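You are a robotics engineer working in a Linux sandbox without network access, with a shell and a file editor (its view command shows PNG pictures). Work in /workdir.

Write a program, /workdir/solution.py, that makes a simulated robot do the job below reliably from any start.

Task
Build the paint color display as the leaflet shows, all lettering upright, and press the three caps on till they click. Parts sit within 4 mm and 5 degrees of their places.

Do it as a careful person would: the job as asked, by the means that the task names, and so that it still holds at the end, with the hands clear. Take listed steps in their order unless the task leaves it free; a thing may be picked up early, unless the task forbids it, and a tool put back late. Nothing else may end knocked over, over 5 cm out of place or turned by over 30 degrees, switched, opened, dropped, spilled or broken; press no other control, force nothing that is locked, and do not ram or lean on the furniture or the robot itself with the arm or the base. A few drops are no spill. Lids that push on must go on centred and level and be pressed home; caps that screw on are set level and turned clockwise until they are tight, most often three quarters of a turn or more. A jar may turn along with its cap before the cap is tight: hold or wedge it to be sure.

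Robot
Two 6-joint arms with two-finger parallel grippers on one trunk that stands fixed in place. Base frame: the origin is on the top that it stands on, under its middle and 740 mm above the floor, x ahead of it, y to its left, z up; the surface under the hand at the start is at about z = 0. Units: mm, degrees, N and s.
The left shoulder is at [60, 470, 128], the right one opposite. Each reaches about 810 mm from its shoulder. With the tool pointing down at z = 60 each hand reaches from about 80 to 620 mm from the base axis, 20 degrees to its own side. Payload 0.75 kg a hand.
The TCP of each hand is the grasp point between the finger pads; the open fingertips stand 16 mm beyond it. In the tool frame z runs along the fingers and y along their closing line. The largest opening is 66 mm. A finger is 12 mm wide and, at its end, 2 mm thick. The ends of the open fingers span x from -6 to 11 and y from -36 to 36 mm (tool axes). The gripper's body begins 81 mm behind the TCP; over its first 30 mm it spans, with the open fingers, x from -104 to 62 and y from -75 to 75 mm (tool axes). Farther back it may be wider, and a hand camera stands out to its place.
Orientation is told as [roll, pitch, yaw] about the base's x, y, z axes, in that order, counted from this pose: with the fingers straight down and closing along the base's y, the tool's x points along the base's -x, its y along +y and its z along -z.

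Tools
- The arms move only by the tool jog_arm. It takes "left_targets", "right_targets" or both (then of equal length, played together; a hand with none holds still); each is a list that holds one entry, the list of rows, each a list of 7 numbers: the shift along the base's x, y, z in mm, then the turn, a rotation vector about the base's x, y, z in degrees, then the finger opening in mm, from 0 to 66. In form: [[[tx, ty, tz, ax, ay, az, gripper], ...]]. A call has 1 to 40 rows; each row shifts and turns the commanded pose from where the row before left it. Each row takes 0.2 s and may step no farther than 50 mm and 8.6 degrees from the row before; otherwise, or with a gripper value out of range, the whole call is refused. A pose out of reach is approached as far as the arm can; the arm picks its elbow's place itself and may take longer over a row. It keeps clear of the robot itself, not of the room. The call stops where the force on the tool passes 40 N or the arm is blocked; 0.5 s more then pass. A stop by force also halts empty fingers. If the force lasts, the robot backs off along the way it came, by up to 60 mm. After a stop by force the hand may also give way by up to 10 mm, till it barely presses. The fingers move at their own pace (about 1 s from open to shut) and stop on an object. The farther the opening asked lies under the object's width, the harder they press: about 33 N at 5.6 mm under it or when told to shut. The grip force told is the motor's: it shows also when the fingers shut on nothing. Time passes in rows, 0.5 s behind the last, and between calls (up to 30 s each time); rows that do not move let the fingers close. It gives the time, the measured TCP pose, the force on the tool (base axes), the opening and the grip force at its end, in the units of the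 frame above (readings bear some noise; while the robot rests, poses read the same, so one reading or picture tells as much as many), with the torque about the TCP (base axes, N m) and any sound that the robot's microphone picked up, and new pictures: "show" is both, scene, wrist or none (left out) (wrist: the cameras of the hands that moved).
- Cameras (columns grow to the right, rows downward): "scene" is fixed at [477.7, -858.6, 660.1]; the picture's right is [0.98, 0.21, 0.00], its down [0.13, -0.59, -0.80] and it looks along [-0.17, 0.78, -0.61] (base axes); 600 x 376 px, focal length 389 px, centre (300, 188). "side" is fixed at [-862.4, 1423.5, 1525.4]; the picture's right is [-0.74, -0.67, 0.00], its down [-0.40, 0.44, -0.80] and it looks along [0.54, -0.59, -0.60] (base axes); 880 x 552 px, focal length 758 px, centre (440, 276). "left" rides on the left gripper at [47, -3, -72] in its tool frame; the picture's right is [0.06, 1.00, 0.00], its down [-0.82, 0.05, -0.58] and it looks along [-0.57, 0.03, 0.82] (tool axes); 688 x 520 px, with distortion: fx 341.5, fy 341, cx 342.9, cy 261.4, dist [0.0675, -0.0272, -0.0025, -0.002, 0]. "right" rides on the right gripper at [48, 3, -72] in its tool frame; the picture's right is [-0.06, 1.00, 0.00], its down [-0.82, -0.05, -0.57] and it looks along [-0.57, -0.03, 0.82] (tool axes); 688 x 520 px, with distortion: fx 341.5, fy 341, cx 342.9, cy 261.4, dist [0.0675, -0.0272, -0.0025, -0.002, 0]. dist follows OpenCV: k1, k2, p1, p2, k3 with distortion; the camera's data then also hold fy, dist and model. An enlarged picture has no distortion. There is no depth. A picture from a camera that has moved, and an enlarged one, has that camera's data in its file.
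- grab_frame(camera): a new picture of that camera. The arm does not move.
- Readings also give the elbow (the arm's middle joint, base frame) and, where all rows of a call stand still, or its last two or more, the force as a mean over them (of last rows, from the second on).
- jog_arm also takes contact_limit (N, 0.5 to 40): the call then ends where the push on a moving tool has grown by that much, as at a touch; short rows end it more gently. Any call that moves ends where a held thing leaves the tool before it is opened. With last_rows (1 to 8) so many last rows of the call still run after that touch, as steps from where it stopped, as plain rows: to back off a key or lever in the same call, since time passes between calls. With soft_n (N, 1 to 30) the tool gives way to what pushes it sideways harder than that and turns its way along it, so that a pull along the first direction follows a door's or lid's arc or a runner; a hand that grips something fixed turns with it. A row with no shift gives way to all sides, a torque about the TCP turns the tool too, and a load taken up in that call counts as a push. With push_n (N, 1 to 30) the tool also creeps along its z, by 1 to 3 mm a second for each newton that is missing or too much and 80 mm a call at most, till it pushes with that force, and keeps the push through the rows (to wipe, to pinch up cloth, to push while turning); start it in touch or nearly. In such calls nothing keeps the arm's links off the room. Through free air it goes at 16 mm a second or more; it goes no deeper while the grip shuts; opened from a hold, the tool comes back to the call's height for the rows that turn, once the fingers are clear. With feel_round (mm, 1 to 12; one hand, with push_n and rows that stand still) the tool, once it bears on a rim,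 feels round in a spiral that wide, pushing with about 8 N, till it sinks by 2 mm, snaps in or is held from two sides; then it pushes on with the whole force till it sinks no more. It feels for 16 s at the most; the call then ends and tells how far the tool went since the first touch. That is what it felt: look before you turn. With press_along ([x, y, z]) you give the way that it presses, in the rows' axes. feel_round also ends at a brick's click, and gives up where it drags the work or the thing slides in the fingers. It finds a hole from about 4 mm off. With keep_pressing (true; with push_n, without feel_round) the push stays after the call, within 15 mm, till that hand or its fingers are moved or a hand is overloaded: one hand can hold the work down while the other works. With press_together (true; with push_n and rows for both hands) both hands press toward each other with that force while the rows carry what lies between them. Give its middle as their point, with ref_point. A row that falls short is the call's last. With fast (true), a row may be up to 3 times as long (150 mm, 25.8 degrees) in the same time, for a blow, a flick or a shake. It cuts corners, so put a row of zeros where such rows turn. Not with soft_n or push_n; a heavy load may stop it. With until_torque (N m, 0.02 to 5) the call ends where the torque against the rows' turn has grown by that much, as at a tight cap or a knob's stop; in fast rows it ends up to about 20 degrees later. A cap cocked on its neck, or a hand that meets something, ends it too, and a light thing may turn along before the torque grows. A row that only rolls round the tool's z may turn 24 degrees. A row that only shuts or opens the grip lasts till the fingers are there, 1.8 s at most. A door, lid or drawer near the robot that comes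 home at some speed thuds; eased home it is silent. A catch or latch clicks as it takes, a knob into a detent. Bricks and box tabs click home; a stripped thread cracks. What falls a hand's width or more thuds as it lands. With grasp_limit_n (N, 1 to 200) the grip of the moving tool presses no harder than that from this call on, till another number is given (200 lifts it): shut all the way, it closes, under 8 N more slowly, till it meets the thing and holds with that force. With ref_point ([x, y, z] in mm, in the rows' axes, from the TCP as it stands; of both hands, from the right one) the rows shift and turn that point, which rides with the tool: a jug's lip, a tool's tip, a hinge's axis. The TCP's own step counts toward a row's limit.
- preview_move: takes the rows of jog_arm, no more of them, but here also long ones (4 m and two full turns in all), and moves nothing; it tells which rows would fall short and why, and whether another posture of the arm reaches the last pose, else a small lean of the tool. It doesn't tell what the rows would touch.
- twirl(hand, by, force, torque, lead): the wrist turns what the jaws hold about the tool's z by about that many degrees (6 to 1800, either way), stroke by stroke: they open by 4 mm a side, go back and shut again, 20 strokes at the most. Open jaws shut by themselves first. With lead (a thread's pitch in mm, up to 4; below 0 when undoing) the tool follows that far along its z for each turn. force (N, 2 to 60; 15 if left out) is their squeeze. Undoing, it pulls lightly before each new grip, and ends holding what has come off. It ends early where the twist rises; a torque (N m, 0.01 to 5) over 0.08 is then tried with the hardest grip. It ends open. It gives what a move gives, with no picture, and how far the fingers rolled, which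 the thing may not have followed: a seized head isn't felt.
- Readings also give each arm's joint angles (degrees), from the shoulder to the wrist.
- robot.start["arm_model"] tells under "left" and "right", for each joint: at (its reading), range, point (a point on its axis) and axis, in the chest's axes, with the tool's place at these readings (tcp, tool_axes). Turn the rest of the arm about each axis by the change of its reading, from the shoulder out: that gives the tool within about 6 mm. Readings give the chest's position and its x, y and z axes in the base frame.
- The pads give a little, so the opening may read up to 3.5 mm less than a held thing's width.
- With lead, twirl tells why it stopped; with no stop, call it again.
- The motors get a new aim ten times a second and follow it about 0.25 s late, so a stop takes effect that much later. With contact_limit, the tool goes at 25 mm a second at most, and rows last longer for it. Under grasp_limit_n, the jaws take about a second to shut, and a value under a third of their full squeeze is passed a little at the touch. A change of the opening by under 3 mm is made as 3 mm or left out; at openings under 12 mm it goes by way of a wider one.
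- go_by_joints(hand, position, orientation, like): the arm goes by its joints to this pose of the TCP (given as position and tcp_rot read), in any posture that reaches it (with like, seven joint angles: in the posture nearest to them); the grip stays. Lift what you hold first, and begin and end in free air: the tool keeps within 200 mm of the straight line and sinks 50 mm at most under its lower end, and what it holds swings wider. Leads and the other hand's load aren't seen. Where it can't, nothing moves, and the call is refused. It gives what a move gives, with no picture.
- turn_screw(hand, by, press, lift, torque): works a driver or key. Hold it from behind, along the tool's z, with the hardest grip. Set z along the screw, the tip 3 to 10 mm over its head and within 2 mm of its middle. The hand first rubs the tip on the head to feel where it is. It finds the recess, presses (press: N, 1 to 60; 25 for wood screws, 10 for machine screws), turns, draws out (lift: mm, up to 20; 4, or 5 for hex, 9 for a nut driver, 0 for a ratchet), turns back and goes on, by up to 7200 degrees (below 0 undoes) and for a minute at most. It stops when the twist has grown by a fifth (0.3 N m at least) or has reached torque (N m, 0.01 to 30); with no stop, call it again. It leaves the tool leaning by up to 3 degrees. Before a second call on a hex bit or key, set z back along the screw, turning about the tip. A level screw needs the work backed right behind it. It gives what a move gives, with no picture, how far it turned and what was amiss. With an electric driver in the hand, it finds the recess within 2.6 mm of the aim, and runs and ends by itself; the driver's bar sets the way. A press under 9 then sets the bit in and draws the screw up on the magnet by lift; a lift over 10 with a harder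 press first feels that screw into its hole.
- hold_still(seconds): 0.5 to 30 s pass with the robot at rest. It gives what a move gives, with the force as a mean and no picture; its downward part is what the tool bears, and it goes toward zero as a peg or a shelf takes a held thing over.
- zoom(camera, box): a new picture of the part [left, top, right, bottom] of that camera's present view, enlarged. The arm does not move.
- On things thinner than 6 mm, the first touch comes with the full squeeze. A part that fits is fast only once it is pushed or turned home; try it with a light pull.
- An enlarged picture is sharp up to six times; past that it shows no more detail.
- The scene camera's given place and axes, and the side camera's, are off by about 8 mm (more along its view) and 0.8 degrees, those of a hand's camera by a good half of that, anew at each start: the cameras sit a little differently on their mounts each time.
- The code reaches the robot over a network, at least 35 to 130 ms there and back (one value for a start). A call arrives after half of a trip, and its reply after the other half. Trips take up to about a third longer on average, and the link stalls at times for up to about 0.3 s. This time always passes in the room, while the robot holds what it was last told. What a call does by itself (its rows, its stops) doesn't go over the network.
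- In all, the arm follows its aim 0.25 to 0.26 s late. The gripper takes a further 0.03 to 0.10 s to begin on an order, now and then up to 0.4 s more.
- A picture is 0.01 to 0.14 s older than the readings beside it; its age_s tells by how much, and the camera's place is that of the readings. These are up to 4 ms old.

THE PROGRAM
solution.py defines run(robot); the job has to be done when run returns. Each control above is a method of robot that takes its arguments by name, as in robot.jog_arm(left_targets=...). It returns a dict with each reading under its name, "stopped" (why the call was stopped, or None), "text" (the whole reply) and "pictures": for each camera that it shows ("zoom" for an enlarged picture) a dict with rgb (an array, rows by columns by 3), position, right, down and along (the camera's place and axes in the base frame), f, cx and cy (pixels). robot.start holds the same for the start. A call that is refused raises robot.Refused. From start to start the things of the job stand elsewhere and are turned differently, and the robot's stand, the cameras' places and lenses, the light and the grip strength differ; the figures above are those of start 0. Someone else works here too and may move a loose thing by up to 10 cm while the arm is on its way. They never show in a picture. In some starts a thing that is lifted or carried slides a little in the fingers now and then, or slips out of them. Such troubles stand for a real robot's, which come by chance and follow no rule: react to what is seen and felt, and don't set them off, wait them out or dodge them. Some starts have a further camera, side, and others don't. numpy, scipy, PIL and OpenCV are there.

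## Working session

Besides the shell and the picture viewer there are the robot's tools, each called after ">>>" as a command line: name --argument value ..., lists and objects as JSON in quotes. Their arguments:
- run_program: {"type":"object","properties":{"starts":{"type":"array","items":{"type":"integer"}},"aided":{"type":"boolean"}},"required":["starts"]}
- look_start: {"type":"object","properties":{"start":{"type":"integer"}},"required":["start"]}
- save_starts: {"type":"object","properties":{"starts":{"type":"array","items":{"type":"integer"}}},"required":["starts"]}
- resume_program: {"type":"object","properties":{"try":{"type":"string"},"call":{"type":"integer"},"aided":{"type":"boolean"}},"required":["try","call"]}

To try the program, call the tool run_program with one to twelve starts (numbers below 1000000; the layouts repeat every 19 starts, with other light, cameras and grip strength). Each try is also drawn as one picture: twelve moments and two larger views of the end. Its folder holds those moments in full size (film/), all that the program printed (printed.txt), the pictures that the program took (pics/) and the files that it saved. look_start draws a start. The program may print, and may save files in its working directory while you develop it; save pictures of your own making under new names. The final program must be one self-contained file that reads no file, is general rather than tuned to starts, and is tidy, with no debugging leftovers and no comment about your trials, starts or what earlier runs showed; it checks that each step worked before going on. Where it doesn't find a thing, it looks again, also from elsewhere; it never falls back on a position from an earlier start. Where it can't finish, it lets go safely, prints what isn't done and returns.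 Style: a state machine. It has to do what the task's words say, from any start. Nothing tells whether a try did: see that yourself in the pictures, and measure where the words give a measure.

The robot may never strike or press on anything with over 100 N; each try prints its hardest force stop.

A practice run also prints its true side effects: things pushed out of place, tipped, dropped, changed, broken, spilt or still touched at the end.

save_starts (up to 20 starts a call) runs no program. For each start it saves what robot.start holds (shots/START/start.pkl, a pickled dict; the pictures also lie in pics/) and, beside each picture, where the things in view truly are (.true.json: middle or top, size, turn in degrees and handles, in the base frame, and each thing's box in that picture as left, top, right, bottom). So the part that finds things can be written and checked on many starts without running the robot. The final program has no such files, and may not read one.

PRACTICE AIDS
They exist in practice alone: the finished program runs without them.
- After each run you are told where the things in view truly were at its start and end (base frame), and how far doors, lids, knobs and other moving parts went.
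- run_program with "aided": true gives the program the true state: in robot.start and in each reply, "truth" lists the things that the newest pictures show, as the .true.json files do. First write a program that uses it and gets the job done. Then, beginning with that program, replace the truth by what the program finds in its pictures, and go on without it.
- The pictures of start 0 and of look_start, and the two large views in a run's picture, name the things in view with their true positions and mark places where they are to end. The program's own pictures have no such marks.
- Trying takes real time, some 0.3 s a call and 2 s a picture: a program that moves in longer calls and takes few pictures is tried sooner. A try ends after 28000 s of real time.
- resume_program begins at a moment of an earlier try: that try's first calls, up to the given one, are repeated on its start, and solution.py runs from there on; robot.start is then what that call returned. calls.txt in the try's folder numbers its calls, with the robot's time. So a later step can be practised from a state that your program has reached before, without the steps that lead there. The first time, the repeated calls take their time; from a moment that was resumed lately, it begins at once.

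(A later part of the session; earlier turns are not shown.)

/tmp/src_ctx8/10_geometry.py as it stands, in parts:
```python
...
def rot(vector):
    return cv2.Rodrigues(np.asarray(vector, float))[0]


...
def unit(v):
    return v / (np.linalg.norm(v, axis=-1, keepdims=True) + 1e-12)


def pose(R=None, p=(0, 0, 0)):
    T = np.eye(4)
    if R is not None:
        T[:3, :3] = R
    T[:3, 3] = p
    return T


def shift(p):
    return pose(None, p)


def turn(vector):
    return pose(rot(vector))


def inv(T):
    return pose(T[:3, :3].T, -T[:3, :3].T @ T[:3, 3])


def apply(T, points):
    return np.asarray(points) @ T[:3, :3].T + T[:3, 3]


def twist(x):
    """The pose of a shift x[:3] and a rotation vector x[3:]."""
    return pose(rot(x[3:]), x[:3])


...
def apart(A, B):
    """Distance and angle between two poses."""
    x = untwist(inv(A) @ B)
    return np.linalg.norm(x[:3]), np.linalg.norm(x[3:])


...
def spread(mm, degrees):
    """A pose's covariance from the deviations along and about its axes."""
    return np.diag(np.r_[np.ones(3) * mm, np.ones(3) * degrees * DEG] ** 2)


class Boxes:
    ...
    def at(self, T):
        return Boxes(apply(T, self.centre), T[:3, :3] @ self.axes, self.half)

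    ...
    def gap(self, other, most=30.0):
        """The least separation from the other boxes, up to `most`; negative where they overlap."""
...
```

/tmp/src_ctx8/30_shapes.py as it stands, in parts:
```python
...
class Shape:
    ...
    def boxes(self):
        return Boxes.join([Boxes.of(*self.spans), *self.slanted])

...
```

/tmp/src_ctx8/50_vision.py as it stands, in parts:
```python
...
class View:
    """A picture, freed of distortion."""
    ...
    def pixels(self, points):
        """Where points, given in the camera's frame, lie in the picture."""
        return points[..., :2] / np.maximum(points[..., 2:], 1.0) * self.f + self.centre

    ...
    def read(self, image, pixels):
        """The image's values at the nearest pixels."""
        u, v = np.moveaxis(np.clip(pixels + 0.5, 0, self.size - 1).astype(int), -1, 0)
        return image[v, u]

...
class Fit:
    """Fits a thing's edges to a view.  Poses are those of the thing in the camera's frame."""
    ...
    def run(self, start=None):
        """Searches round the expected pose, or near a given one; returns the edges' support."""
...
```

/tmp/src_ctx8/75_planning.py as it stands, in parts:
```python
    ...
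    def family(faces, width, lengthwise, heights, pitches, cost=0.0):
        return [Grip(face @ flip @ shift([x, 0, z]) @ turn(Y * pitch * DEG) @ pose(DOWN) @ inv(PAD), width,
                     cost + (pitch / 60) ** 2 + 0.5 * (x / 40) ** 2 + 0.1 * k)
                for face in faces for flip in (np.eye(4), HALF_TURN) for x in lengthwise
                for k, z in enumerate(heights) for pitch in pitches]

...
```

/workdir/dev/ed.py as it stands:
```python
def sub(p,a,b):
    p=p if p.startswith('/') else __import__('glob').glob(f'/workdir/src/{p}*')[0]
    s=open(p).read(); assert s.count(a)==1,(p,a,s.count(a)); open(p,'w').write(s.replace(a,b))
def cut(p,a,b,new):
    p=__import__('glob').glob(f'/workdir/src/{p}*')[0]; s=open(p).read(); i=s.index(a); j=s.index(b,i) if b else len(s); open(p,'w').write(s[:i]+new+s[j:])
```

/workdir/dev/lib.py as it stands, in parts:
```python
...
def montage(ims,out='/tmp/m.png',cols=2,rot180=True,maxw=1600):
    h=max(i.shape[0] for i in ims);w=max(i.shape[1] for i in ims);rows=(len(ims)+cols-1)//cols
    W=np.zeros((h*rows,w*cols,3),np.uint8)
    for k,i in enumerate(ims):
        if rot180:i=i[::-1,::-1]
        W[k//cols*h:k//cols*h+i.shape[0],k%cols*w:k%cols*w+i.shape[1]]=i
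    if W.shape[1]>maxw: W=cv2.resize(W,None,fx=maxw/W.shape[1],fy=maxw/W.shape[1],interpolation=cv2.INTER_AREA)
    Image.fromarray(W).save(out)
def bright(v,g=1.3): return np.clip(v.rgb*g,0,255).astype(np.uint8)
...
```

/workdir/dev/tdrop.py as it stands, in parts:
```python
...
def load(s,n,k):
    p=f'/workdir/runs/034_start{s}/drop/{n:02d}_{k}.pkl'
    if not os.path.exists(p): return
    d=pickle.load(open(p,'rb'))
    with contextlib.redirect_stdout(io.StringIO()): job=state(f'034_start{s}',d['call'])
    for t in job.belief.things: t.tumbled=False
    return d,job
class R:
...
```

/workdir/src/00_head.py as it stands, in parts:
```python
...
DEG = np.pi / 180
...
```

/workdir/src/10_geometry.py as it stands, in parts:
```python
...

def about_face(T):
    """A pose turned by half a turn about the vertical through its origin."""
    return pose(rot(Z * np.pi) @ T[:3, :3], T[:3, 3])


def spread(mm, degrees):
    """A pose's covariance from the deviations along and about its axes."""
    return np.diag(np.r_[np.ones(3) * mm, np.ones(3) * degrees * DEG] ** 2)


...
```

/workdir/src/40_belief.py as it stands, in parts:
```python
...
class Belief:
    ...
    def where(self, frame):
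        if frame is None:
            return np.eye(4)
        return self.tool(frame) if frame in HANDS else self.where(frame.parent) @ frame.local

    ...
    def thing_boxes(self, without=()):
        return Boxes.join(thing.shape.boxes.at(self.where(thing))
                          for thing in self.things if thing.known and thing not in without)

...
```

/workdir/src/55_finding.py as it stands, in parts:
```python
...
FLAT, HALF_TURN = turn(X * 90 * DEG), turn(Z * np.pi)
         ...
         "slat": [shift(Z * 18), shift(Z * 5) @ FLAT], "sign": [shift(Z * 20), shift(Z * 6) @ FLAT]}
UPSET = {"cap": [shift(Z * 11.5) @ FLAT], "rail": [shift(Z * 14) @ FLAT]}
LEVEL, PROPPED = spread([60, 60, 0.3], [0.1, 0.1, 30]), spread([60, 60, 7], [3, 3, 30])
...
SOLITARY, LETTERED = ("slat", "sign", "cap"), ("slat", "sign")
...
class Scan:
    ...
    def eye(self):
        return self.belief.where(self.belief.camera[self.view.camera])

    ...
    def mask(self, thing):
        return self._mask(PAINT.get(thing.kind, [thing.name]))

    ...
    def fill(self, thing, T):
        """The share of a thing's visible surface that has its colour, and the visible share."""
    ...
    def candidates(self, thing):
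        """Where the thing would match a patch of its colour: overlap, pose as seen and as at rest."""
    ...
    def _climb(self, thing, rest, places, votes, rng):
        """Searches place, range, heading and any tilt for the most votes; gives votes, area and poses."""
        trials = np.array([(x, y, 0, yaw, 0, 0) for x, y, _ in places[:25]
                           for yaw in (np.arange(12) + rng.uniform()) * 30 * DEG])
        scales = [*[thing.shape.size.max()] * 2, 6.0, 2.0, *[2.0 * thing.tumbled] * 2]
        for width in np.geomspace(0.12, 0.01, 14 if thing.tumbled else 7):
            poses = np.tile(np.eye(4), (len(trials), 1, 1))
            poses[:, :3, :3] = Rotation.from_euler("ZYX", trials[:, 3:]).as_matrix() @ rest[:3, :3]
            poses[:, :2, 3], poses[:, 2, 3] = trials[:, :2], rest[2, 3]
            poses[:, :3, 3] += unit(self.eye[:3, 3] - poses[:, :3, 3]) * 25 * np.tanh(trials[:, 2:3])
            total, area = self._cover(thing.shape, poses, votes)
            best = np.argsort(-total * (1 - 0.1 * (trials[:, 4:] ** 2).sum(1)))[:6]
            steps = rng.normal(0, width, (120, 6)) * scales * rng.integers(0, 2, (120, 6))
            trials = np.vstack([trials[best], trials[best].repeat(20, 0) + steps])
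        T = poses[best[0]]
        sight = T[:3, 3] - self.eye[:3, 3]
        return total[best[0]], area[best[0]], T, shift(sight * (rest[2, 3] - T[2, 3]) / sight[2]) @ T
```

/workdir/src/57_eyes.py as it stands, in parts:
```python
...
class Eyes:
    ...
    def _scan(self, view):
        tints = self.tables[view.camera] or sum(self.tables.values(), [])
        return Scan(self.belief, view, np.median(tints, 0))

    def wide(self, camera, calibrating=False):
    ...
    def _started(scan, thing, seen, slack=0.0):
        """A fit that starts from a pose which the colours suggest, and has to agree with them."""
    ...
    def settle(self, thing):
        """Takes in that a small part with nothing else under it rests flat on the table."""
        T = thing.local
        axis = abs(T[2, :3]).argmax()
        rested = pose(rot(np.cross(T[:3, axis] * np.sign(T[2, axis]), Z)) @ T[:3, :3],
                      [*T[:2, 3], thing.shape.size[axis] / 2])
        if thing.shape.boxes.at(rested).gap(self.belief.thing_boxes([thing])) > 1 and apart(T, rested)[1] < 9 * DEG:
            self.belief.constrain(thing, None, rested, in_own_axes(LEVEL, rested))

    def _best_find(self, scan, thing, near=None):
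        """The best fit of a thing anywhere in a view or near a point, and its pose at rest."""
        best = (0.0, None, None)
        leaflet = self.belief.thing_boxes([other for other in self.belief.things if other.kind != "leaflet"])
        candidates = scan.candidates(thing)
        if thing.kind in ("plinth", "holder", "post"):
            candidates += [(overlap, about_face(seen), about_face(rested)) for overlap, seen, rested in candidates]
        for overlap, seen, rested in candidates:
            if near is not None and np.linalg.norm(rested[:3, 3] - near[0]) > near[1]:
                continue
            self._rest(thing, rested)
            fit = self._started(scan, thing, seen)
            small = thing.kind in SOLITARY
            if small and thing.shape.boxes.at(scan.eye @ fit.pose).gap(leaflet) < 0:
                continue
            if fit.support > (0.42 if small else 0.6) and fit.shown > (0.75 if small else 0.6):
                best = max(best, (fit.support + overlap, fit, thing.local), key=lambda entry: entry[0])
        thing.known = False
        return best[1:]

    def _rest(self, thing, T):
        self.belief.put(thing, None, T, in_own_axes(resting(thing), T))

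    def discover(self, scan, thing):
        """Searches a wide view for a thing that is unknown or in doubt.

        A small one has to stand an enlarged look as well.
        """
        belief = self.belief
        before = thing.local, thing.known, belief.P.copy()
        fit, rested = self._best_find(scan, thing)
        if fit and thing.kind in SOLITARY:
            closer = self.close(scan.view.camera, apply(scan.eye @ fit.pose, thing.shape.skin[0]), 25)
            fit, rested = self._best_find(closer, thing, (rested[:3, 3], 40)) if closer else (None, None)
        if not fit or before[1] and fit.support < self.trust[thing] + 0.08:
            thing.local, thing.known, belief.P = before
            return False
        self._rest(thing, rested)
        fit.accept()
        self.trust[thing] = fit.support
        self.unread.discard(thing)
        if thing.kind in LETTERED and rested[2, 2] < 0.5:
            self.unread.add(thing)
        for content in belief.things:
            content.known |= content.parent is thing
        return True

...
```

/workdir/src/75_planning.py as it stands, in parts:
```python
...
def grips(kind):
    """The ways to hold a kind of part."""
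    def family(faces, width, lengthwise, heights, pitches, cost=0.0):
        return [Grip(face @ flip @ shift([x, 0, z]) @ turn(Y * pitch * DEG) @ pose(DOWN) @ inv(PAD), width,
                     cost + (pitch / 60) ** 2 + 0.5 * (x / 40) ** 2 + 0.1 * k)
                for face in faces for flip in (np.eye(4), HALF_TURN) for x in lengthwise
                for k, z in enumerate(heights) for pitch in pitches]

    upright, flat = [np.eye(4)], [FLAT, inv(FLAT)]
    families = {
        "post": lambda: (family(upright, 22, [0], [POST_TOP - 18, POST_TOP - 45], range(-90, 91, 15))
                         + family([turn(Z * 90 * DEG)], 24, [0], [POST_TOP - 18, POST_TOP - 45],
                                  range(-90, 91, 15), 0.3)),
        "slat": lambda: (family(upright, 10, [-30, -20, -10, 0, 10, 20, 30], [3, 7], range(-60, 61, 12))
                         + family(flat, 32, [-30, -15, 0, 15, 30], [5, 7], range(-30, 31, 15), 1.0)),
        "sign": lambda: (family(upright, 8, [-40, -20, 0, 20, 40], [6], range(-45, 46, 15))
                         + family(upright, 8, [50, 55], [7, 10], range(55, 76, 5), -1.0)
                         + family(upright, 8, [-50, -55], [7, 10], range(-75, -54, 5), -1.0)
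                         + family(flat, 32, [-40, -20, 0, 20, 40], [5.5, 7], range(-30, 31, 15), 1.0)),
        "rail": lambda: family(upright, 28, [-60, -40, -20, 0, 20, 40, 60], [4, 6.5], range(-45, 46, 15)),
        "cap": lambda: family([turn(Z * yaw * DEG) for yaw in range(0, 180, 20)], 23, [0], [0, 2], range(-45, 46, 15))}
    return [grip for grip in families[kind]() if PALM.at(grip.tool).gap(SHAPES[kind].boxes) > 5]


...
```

View /tmp/m.png

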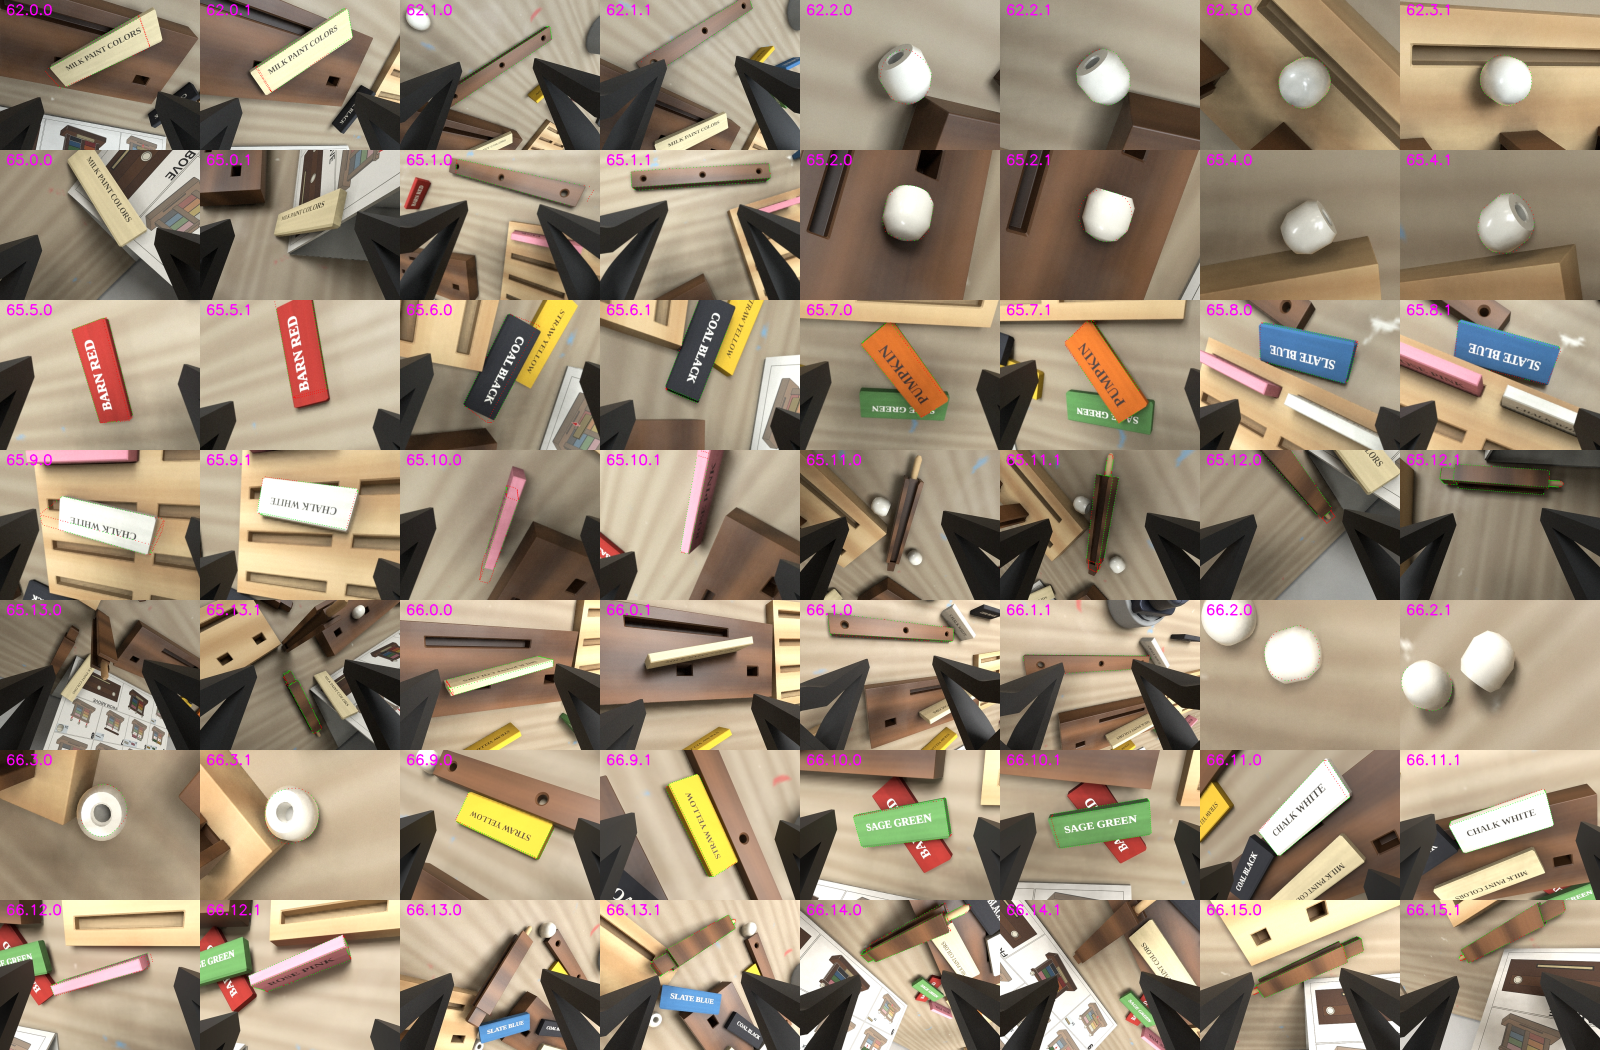

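```bash
cd /workdir; cat > /tmp/t.py <<'EOF'
src=open('/workdir/dev/tdrop.py').read(); exec(src[:src.index('ims=[]')])
ims=[]
for s,n,k in [(62,2,0),(62,2,1),(65,2,0),(65,2,1),(65,4,0),(65,4,1),(66,2,0),(66,2,1),(66,3,0),(66,3,1),(62,3,0),(62,3,1)]:
    d,job=load(s,n,k); v=View(d['hand'],d['zoom']); b=job.belief; C=b.where(b.camera[d['hand']]); p=apply(inv(C),d['truth']['centre']); u=v.pixels(p).astype(int)
    print(s,n,k,v.f/p[2],np.degrees(np.arcsin(-unit(np.array(d['truth']['centre'])-C[:3,3])[2])))
    r=int(22*v.f/p[2]); im=cv2.copyMakeBorder(v.rgb,r,r,r,r,0)[u[1]:u[1]+2*r,u[0]:u[0]+2*r]; ims.append(cv2.resize(im,(396,396)))
montage(ims,cols=4,rot180=False)
EOF
python /tmp/t.py
```

```text
62 2 0 7.215565029981445 60.896206227397094
62 2 1 7.123361876531335 60.96489109869745
65 2 0 7.134813663271012 61.042039409599866
65 2 1 7.086923000581875 63.45091449236959
65 4 0 7.114979486859281 63.538532424814925
65 4 1 7.188838334086291 62.46975762620887
66 2 0 7.163838638902904 62.11172779021376
66 2 1 7.193240078257339 62.66151486275461
66 3 0 7.178076534046942 62.79435588470586
66 3 1 7.162314943365302 61.98641793175785
62 3 0 7.101372532818538 61.452730564580214
62 3 1 7.0996799093952685 61.25453273984001
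```

View /tmp/m.png

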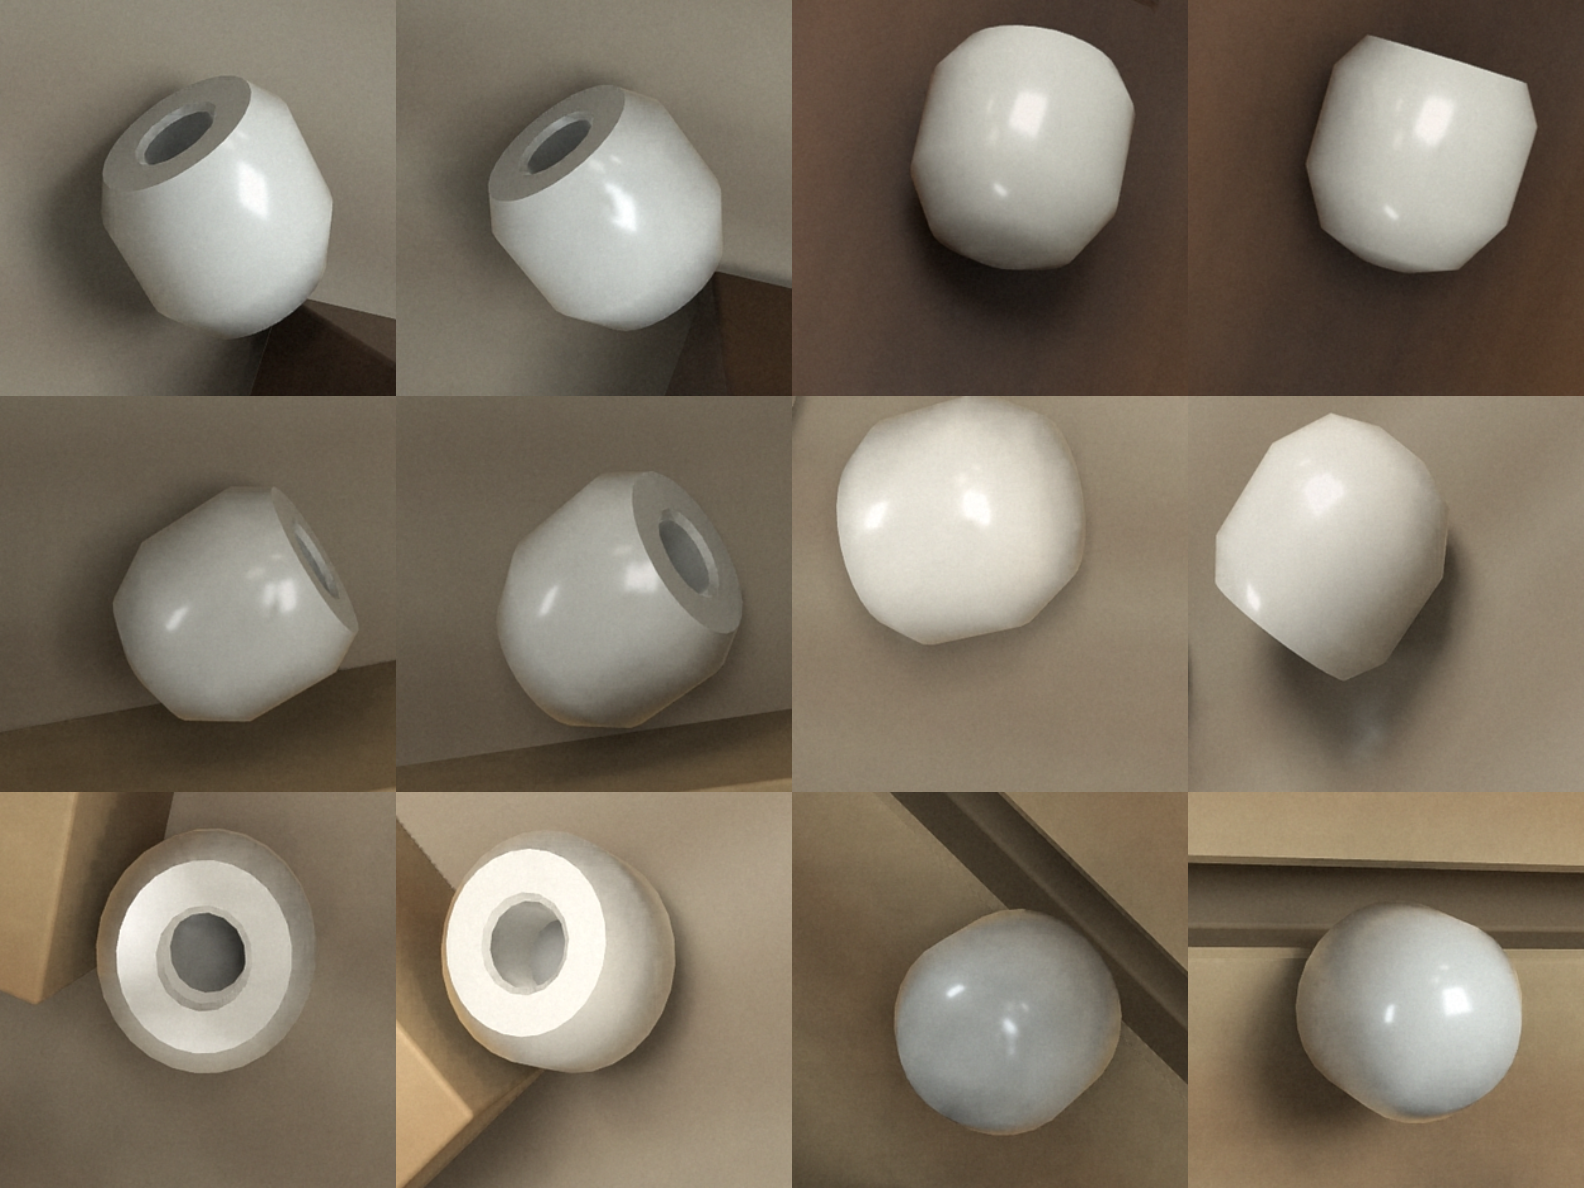

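```bash
cd /workdir; cat > /tmp/e.py <<'EOF'
exec(open('/workdir/dev/ed.py').read())
cut('10','def about_face','def spread','''def veered(T, angle):
    """A pose turned about the vertical through its origin."""
    return pose(rot(Z * angle) @ T[:3, :3], T[:3, 3])


''')
cut('55','        T = poses[best[0]]',None,'''        T, heading = poses[best[0]], trials[0, 3]
        sight = T[:3, 3] - self.eye[:3, 3]
        rested = pose(rot(Z * heading) @ rest[:3, :3], T[:3, 3] + sight * (rest[2, 3] - T[2, 3]) / sight[2])
        return total[best[0]], area[best[0]], T, rested
''')
cut('57','    def _best_find','    def _rest(','''    def _shaken(self, scan, fit):
        """The best of some more fits that start round a given one."""
        for jolt in np.random.default_rng(0).multivariate_normal(np.zeros(6), spread(3, 8), 8):
            fit = max(fit, self._started(scan, fit.thing, scan.eye @ fit.pose @ twist(jolt)), key=lambda fit: fit.merit)
        return fit

    def _best_find(self, scan, thing, near=None):
        """The best fit of a thing anywhere in a view or near a point, and its pose at rest."""
        best, small = (0.0, None, None), thing.kind in SOLITARY
        others = self.belief.thing_boxes([other for other in self.belief.things if other.kind != "leaflet"])
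        for overlap, seen, rested in scan.candidates(thing):
            if near is not None and np.linalg.norm(rested[:2, 3] - near[0]) > near[1]:
                continue
            step = 360 if rested[2, 2] > 0.5 else 30 if thing.kind == "cap" else 360
            for angle in np.arange(0, 360, 180 if thing.kind in ("plinth", "holder", "post") else step) * DEG:
                self._rest(thing, veered(rested, angle))
                fit = self._started(scan, thing, veered(seen, angle))
                if thing.tumbled and thing.kind != "cap":
                    fit = self._shaken(scan, fit)
                if small and thing.shape.boxes.at(scan.eye @ fit.pose).gap(others) < -6 * thing.tumbled:
                    continue
                if fit.support > (0.42 if small else 0.6) and fit.shown > (0.75 if small else 0.6):
                    best = max(best, (fit.support + overlap - 0.015 * fit.surprise ** 2 * thing.tumbled, fit, thing.local), key=lambda entry: entry[0])
        thing.known = False
        return best[1:]

''')
sub('57','(rested[:3, 3], 40))','(rested[:2, 3], 40))')
sub('57','''        if thing.shape.boxes.at(rested).gap(self.belief.thing_boxes([thing])) > 1 and apart(T, rested)[1] < 9 * DEG:''',
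'''        far, turned = apart(T, rested)
        if far < 12 and turned < 9 * DEG and thing.shape.boxes.at(rested).gap(self.belief.thing_boxes([thing])) > 1:''')
EOF
python /tmp/e.py; grep -n about_face src/*; python dev/tdrop.py | awk '{$3="";print}' | cut -c1-110
```

```text
62.0.0 sign  [386.0, -122.0, 38.0] t90 err [-2. 2. 2.] tilt 93 sup 0.82 2.4s
62.0.1 sign  [386.0, -122.0, 38.0] t90 err [-1. 3. 1.] tilt 94 sup 0.83 2.5s
62.1.0 rail  [229.0, -194.0, 6.0] t180 err [-1. 3. -1.] tilt 0 sup 0.95 2.1s
62.1.1 rail  [229.0, -194.0, 6.0] t180 err [-5. 4. -2.] tilt 0 sup 0.82 2.1s
62.2.0 cap  [345.0, -313.0, 11.0] t90 err [1. 3. 1.] tilt 91 sup 0.80 2.0s
62.2.1 cap  [345.0, -313.0, 11.0] t90 err [1. 3. 0.] tilt 91 sup 0.79 2.1s
62.3.0 cap  [434.0, -434.0, 40.0] t0 err [2. 3. 1.] tilt 4 sup 0.78 1.6s
62.3.1 cap  [434.0, -434.0, 40.0] t0 err [3. 3. 1.] tilt 3 sup 0.80 1.7s
65.0.0 sign  [564.0, -114.0, 53.0] t77 NOT FOUND 1.2s
65.0.1 sign  [564.0, -114.0, 53.0] t77 NOT FOUND 1.0s
65.1.0 rail  [201.0, 236.0, 6.0] t0 NOT FOUND 1.9s
65.1.1 rail  [201.0, 236.0, 6.0] t0 err [-2. 5. 1.] tilt 0 sup 0.77 1.8s
65.2.0 cap  [443.0, 22.0, 45.0] t90 err [1. 5. 2.] tilt 90 sup 0.86 1.2s
65.2.1 cap  [443.0, 22.0, 45.0] t90 err [1. 5. 1.] tilt 92 sup 0.90 1.3s
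65.4.0 cap  [325.0, -206.0, 11.0] t90 err [ 5. 2. -5.] tilt 92 sup 0.55 2.2s
65.4.1 cap  [325.0, -206.0, 11.0] t90 NOT FOUND 2.0s
65.5.0 red  [225.0, 37.0, 5.0] t90 err [ 2. 2. -3.] tilt 97 sup 0.79 3.0s
65.5.1 red  [225.0, 37.0, 5.0] t90 err [-0. 4. 0.] tilt 96 sup 0.84 2.9s
65.6.0 black  [456.0, 264.0, 10.0] t67 err [-2. 5. 2.] tilt 112 sup 0.94 3.2s
65.6.1 black  [456.0, 264.0, 10.0] t67 err [-1. 6. 1.] tilt 113 sup 0.81 3.2s
65.7.0 orange  [480.0, 420.0, 11.0] t85 err [-3. 6. 1.] tilt 98 sup 0.74 3.2s
65.7.1 orange  [480.0, 420.0, 11.0] t85 err [-1. 5. -2.] tilt 102 sup 0.79 3.2s
65.8.0 blue  [251.0, 366.0, 11.0] t117 err [-3. 3. 0.] tilt 68 sup 0.65 3.3s
65.8.1 blue  [251.0, 366.0, 11.0] t117 err [-3. 4. 0.] tilt 112 sup 0.59 3.1s
65.9.0 white  [346.0, 334.0, 20.0] t90 err [-2. 3. 1.] tilt 94 sup 0.64 3.3s
65.9.1 white  [346.0, 334.0, 20.0] t90 err [-3. 2. -2.] tilt 90 sup 0.73 3.1s
65.10.0 pink  [334.0, 175.0, 16.0] t0 err [0. 4. 1.] tilt 2 sup 0.76 1.8s
65.10.1 pink  [334.0, 175.0, 16.0] t0 NOT FOUND 2.6s
65.11.0 post  [318.0, -166.0, 12.0] t90 err [1. 3. 1.] tilt 90 sup 0.74 5.0s
65.11.1 post  [318.0, -166.0, 12.0] t90 err [ 3. -0. -7.] tilt 90 sup 0.65 4.3s
65.12.0 post  [577.0, -171.0, 11.0] t90 err [-0. 3. 5.] tilt 91 sup 0.81 3.8s
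65.12.1 post  [577.0, -171.0, 11.0] t90 err [1. 3. 3.] tilt 90 sup 0.80 5.1s
65.13.0 post  [443.0, -146.0, 88.0] t0 NOT FOUND 4.6s
65.13.1 post  [443.0, -146.0, 88.0] t0 err [134. -22. -73.] tilt 91 sup 0.72 4.3s
66.0.0 sign  [256.0, 3.0, 50.0] t0 err [-1. -0. 1.] tilt 0 sup 0.80 2.5s
66.0.1 sign  [256.0, 3.0, 50.0] t0 err [-6. 7. -0.] tilt 10 sup 0.82 2.3s
66.1.0 rail  [112.0, -60.0, 6.0] t180 err [-3. 0. -2.] tilt 1 sup 0.67 2.0s
66.1.1 rail  [112.0, -60.0, 6.0] t180 err [-1. -0. -1.] tilt 0 sup 0.89 1.4s
66.2.0 cap  [255.0, -451.0, 11.0] t90 err [-8. -1. 2.] tilt 90 sup 0.80 2.5s
66.2.1 cap  [255.0, -451.0, 11.0] t90 err [-8. -0. 1.] tilt 101 sup 0.82 2.1s
66.3.0 cap  [337.0, -171.0, 12.0] t158 err [ 3. -4. -11.] tilt 90 sup 0.43 1.7s
66.3.1 cap  [337.0, -171.0, 12.0] t158 err [-3. -5. -5.] tilt 90 sup 0.58 2.0s
66.9.0 yellow  [138.0, -87.0, 5.0] t90 err [-1. 1. -1.] tilt 90 sup 0.98 2.8s
66.9.1 yellow  [138.0, -87.0, 5.0] t90 err [-2. 3. 0.] tilt 87 sup 0.83 3.0s
66.10.0 green  [352.0, 88.0, 14.0] t90 err [ 0. -0. -0.] tilt 91 sup 0.70 3.1s
66.10.1 green  [352.0, 88.0, 14.0] t90 err [ 2. 2. -4.] tilt 95 sup 0.80 3.0s
66.11.0 white  [213.0, 40.0, 39.0] t90 err [-1. 1. 1.] tilt 90 sup 0.87 3.6s
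66.11.1 white  [213.0, 40.0, 39.0] t90 err [-10. -0. -4.] tilt 17 sup 0.73 2.6s
66.12.0 pink  [354.0, 189.0, 16.0] t0 err [ 1. -1. 0.] tilt 2 sup 0.81 2.0s
66.12.1 pink  [354.0, 189.0, 16.0] t0 err [0. 0. 2.] tilt 4 sup 0.77 2.8s
66.13.0 post  [209.0, -223.0, 28.0] t104 err [-97. 101. -11.] tilt 90 sup 0.96 4.1s
66.13.1 post  [209.0, -223.0, 28.0] t104 err [-5. 2. 1.] tilt 105 sup 0.70 4.3s
66.14.0 post  [336.0, -66.0, 35.0] t70 err [-3. -0. -1.] tilt 71 sup 0.75 4.2s
66.14.1 post  [336.0, -66.0, 35.0] t70 err [-8. -0. 11.] tilt 110 sup 0.66 3.5s
66.15.0 post  [429.0, -298.0, 11.0] t90 err [-5. -3. 2.] tilt 90 sup 0.83 4.6s
66.15.1 post  [429.0, -298.0, 11.0] t90 err [-4. -2. 1.] tilt 89 sup 0.73 4.1s
```

```bash
cd /workdir; cat > /tmp/e.py <<'EOF'
exec(open('/workdir/dev/ed.py').read())
sub('55','''UPSET = {"cap": [shift(Z * 11.5) @ FLAT],''','''UPSET = {"cap": [shift(Z * 11.5) @ FLAT, shift(Z * 12) @ turn(X * 158 * DEG)],''')
sub('75','''        "cap": lambda: family([turn(Z * yaw * DEG) for yaw in range(0, 180, 20)], 23, [0], [0, 2], range(-45, 46, 15))}''',
'''        "cap": lambda: (family(all_round, 23, [0], [0, 2], range(-45, 46, 15))
                        + family(all_round, 23, [0], [0], (-158, -90, 90, 158)))}''')
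sub('75','''    upright, flat = [np.eye(4)], [FLAT, inv(FLAT)]
''','''    upright, flat, all_round = [np.eye(4)], [FLAT, inv(FLAT)], [turn(Z * yaw * DEG) for yaw in range(0, 180, 20)]
''')
EOF
python /tmp/e.py; python dev/tdrop.py cap | awk '{$3="";print}' | cut -c1-110
cat > /tmp/t.py <<'EOF'
src=open('/workdir/dev/tdrop.py').read(); exec(src[:src.index('ims=[]')])
ims=[]
for s,n,k in [(65,0,0),(65,0,1),(65,1,0),(65,10,1),(65,4,1),(66,11,1)]:
    d,job=load(s,n,k); w=job.worker; b=job.belief; thing=w.parts[d['part']]; e=w.eyes; e.robot=R(d); thing.tumbled=True
    for scan in (e.wide(d['hand']),e._scan(View(d['hand'],d['zoom']))):
        im=bright(scan.view); m=scan.mask(thing); im[m]=im[m]//2+np.array([127,0,127],np.uint8); ims.append(im)
        c=scan.candidates(thing); out=[]
        for ov,seen,rested in c:
            e._rest(thing,rested); f=Fit(scan,thing); f.run(inv(scan.eye)@seen); out.append((np.round(seen[:3,3]).astype(int).tolist(),np.round([ov,f.support,*scan.fill(thing,scan.eye@f.pose)],2).tolist()))
        thing.known=False; print(s,n,k,out[:3])
montage(ims,cols=4,rot180=False)
EOF
python /tmp/t.py
```

```text
62.2.0 cap  [345.0, -313.0, 11.0] t90 err [1. 3. 1.] tilt 91 sup 0.80 3.0s
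62.2.1 cap  [345.0, -313.0, 11.0] t90 err [1. 3. 0.] tilt 91 sup 0.79 3.3s
62.3.0 cap  [434.0, -434.0, 40.0] t0 err [2. 3. 1.] tilt 4 sup 0.78 2.1s
62.3.1 cap  [434.0, -434.0, 40.0] t0 err [3. 3. 1.] tilt 3 sup 0.80 2.5s
65.2.0 cap  [443.0, 22.0, 45.0] t90 err [1. 5. 2.] tilt 90 sup 0.86 2.1s
65.2.1 cap  [443.0, 22.0, 45.0] t90 err [1. 5. 1.] tilt 92 sup 0.90 2.5s
65.4.0 cap  [325.0, -206.0, 11.0] t90 err [1. 3. 3.] tilt 89 sup 0.81 3.2s
65.4.1 cap  [325.0, -206.0, 11.0] t90 NOT FOUND 2.2s
66.2.0 cap  [255.0, -451.0, 11.0] t90 err [-7. -5. -5.] tilt 152 sup 0.60 3.2s
66.2.1 cap  [255.0, -451.0, 11.0] t90 err [-8. -0. 1.] tilt 101 sup 0.82 2.2s
66.3.0 cap  [337.0, -171.0, 12.0] t158 err [ 17. -9. -44.] tilt 159 sup 0.92 2.9s
66.3.1 cap  [337.0, -171.0, 12.0] t158 err [-4. -1. 1.] tilt 158 sup 0.90 3.1s
65 0 0 [([576, -109, 57], [0.94, 0.64, 0.95, 0.5]), ([584, -109, 41], [0.85, 0.49, 0.98, 0.67]), ([564, -115, 70], [0.81, 0.47, 0.97, 0.7])]
65 0 0 [([576, -109, 56], [0.95, 0.64, 0.95, 0.49]), ([577, -112, 69], [0.94, 0.43, 0.81, 0.95]), ([584, -108, 41], [0.86, 0.51, 0.98, 0.62])]
65 0 1 [([561, -103, 39], [0.91, 0.43, 0.93, 0.43]), ([579, -76, 18], [0.84, 0.41, 0.94, 0.22]), ([578, -78, 20], [0.83, 0.43, 0.93, 0.24])]
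65 0 1 [([565, -107, 54], [0.97, 0.59, 0.97, 1.0]), ([559, -102, 38], [0.91, 0.49, 0.94, 0.97]), ([583, -87, 38], [0.87, 0.44, 0.97, 0.42])]
65 1 0 [([204, 250, 23], [0.92, 0.56, 0.9, 1.0]), ([203, 277, -10], [0.91, 0.52, 0.86, 0.85]), ([206, 229, 49], [0.87, 0.44, 0.94, 1.0])]
65 1 0 [([203, 273, -6], [0.89, 0.15, 0.88, 0.72]), ([207, 255, 25], [0.87, 0.57, 0.89, 1.0]), ([205, 264, 17], [0.84, 0.55, 0.91, 0.99])]
65 10 1 [([334, 182, 33], [0.89, 0.55, 0.71, 1.0]), ([326, 173, 8], [0.82, 0.49, 0.78, 1.0]), ([343, 206, 65], [0.59, 0.84, 0.73, 0.97])]
65 10 1 [([335, 185, 35], [0.81, 0.47, 0.72, 1.0]), ([326, 181, 15], [0.78, 0.49, 0.77, 1.0]), ([337, 200, 54], [0.7, 0.44, 0.71, 1.0])]
65 4 1 [([326, -100, 35], [1.0, 0.59, 0.98, 0.99]), ([326, -100, 35], [0.98, 0.46, 1.0, 0.97]), ([325, -100, 36], [0.97, 0.59, 1.0, 1.0])]
65 4 1 [([320, -193, 34], [0.9, 0.45, 0.9, 1.0]), ([320, -193, 34], [0.88, 0.39, 0.92, 1.0]), ([320, -194, 33], [0.87, 0.28, 1.0, 1.0])]
66 11 1 [([212, 42, 40], [1.0, 0.55, 0.99, 0.97]), ([207, 42, 54], [0.96, 0.78, 0.98, 1.0]), ([200, 41, 66], [0.9, 0.68, 0.95, 0.8])]
66 11 1 [([209, 42, 39], [0.98, 0.51, 1.0, 0.96]), ([207, 42, 55], [0.88, 0.73, 0.99, 0.99]), ([200, 43, 64], [0.88, 0.45, 0.98, 0.97])]
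```

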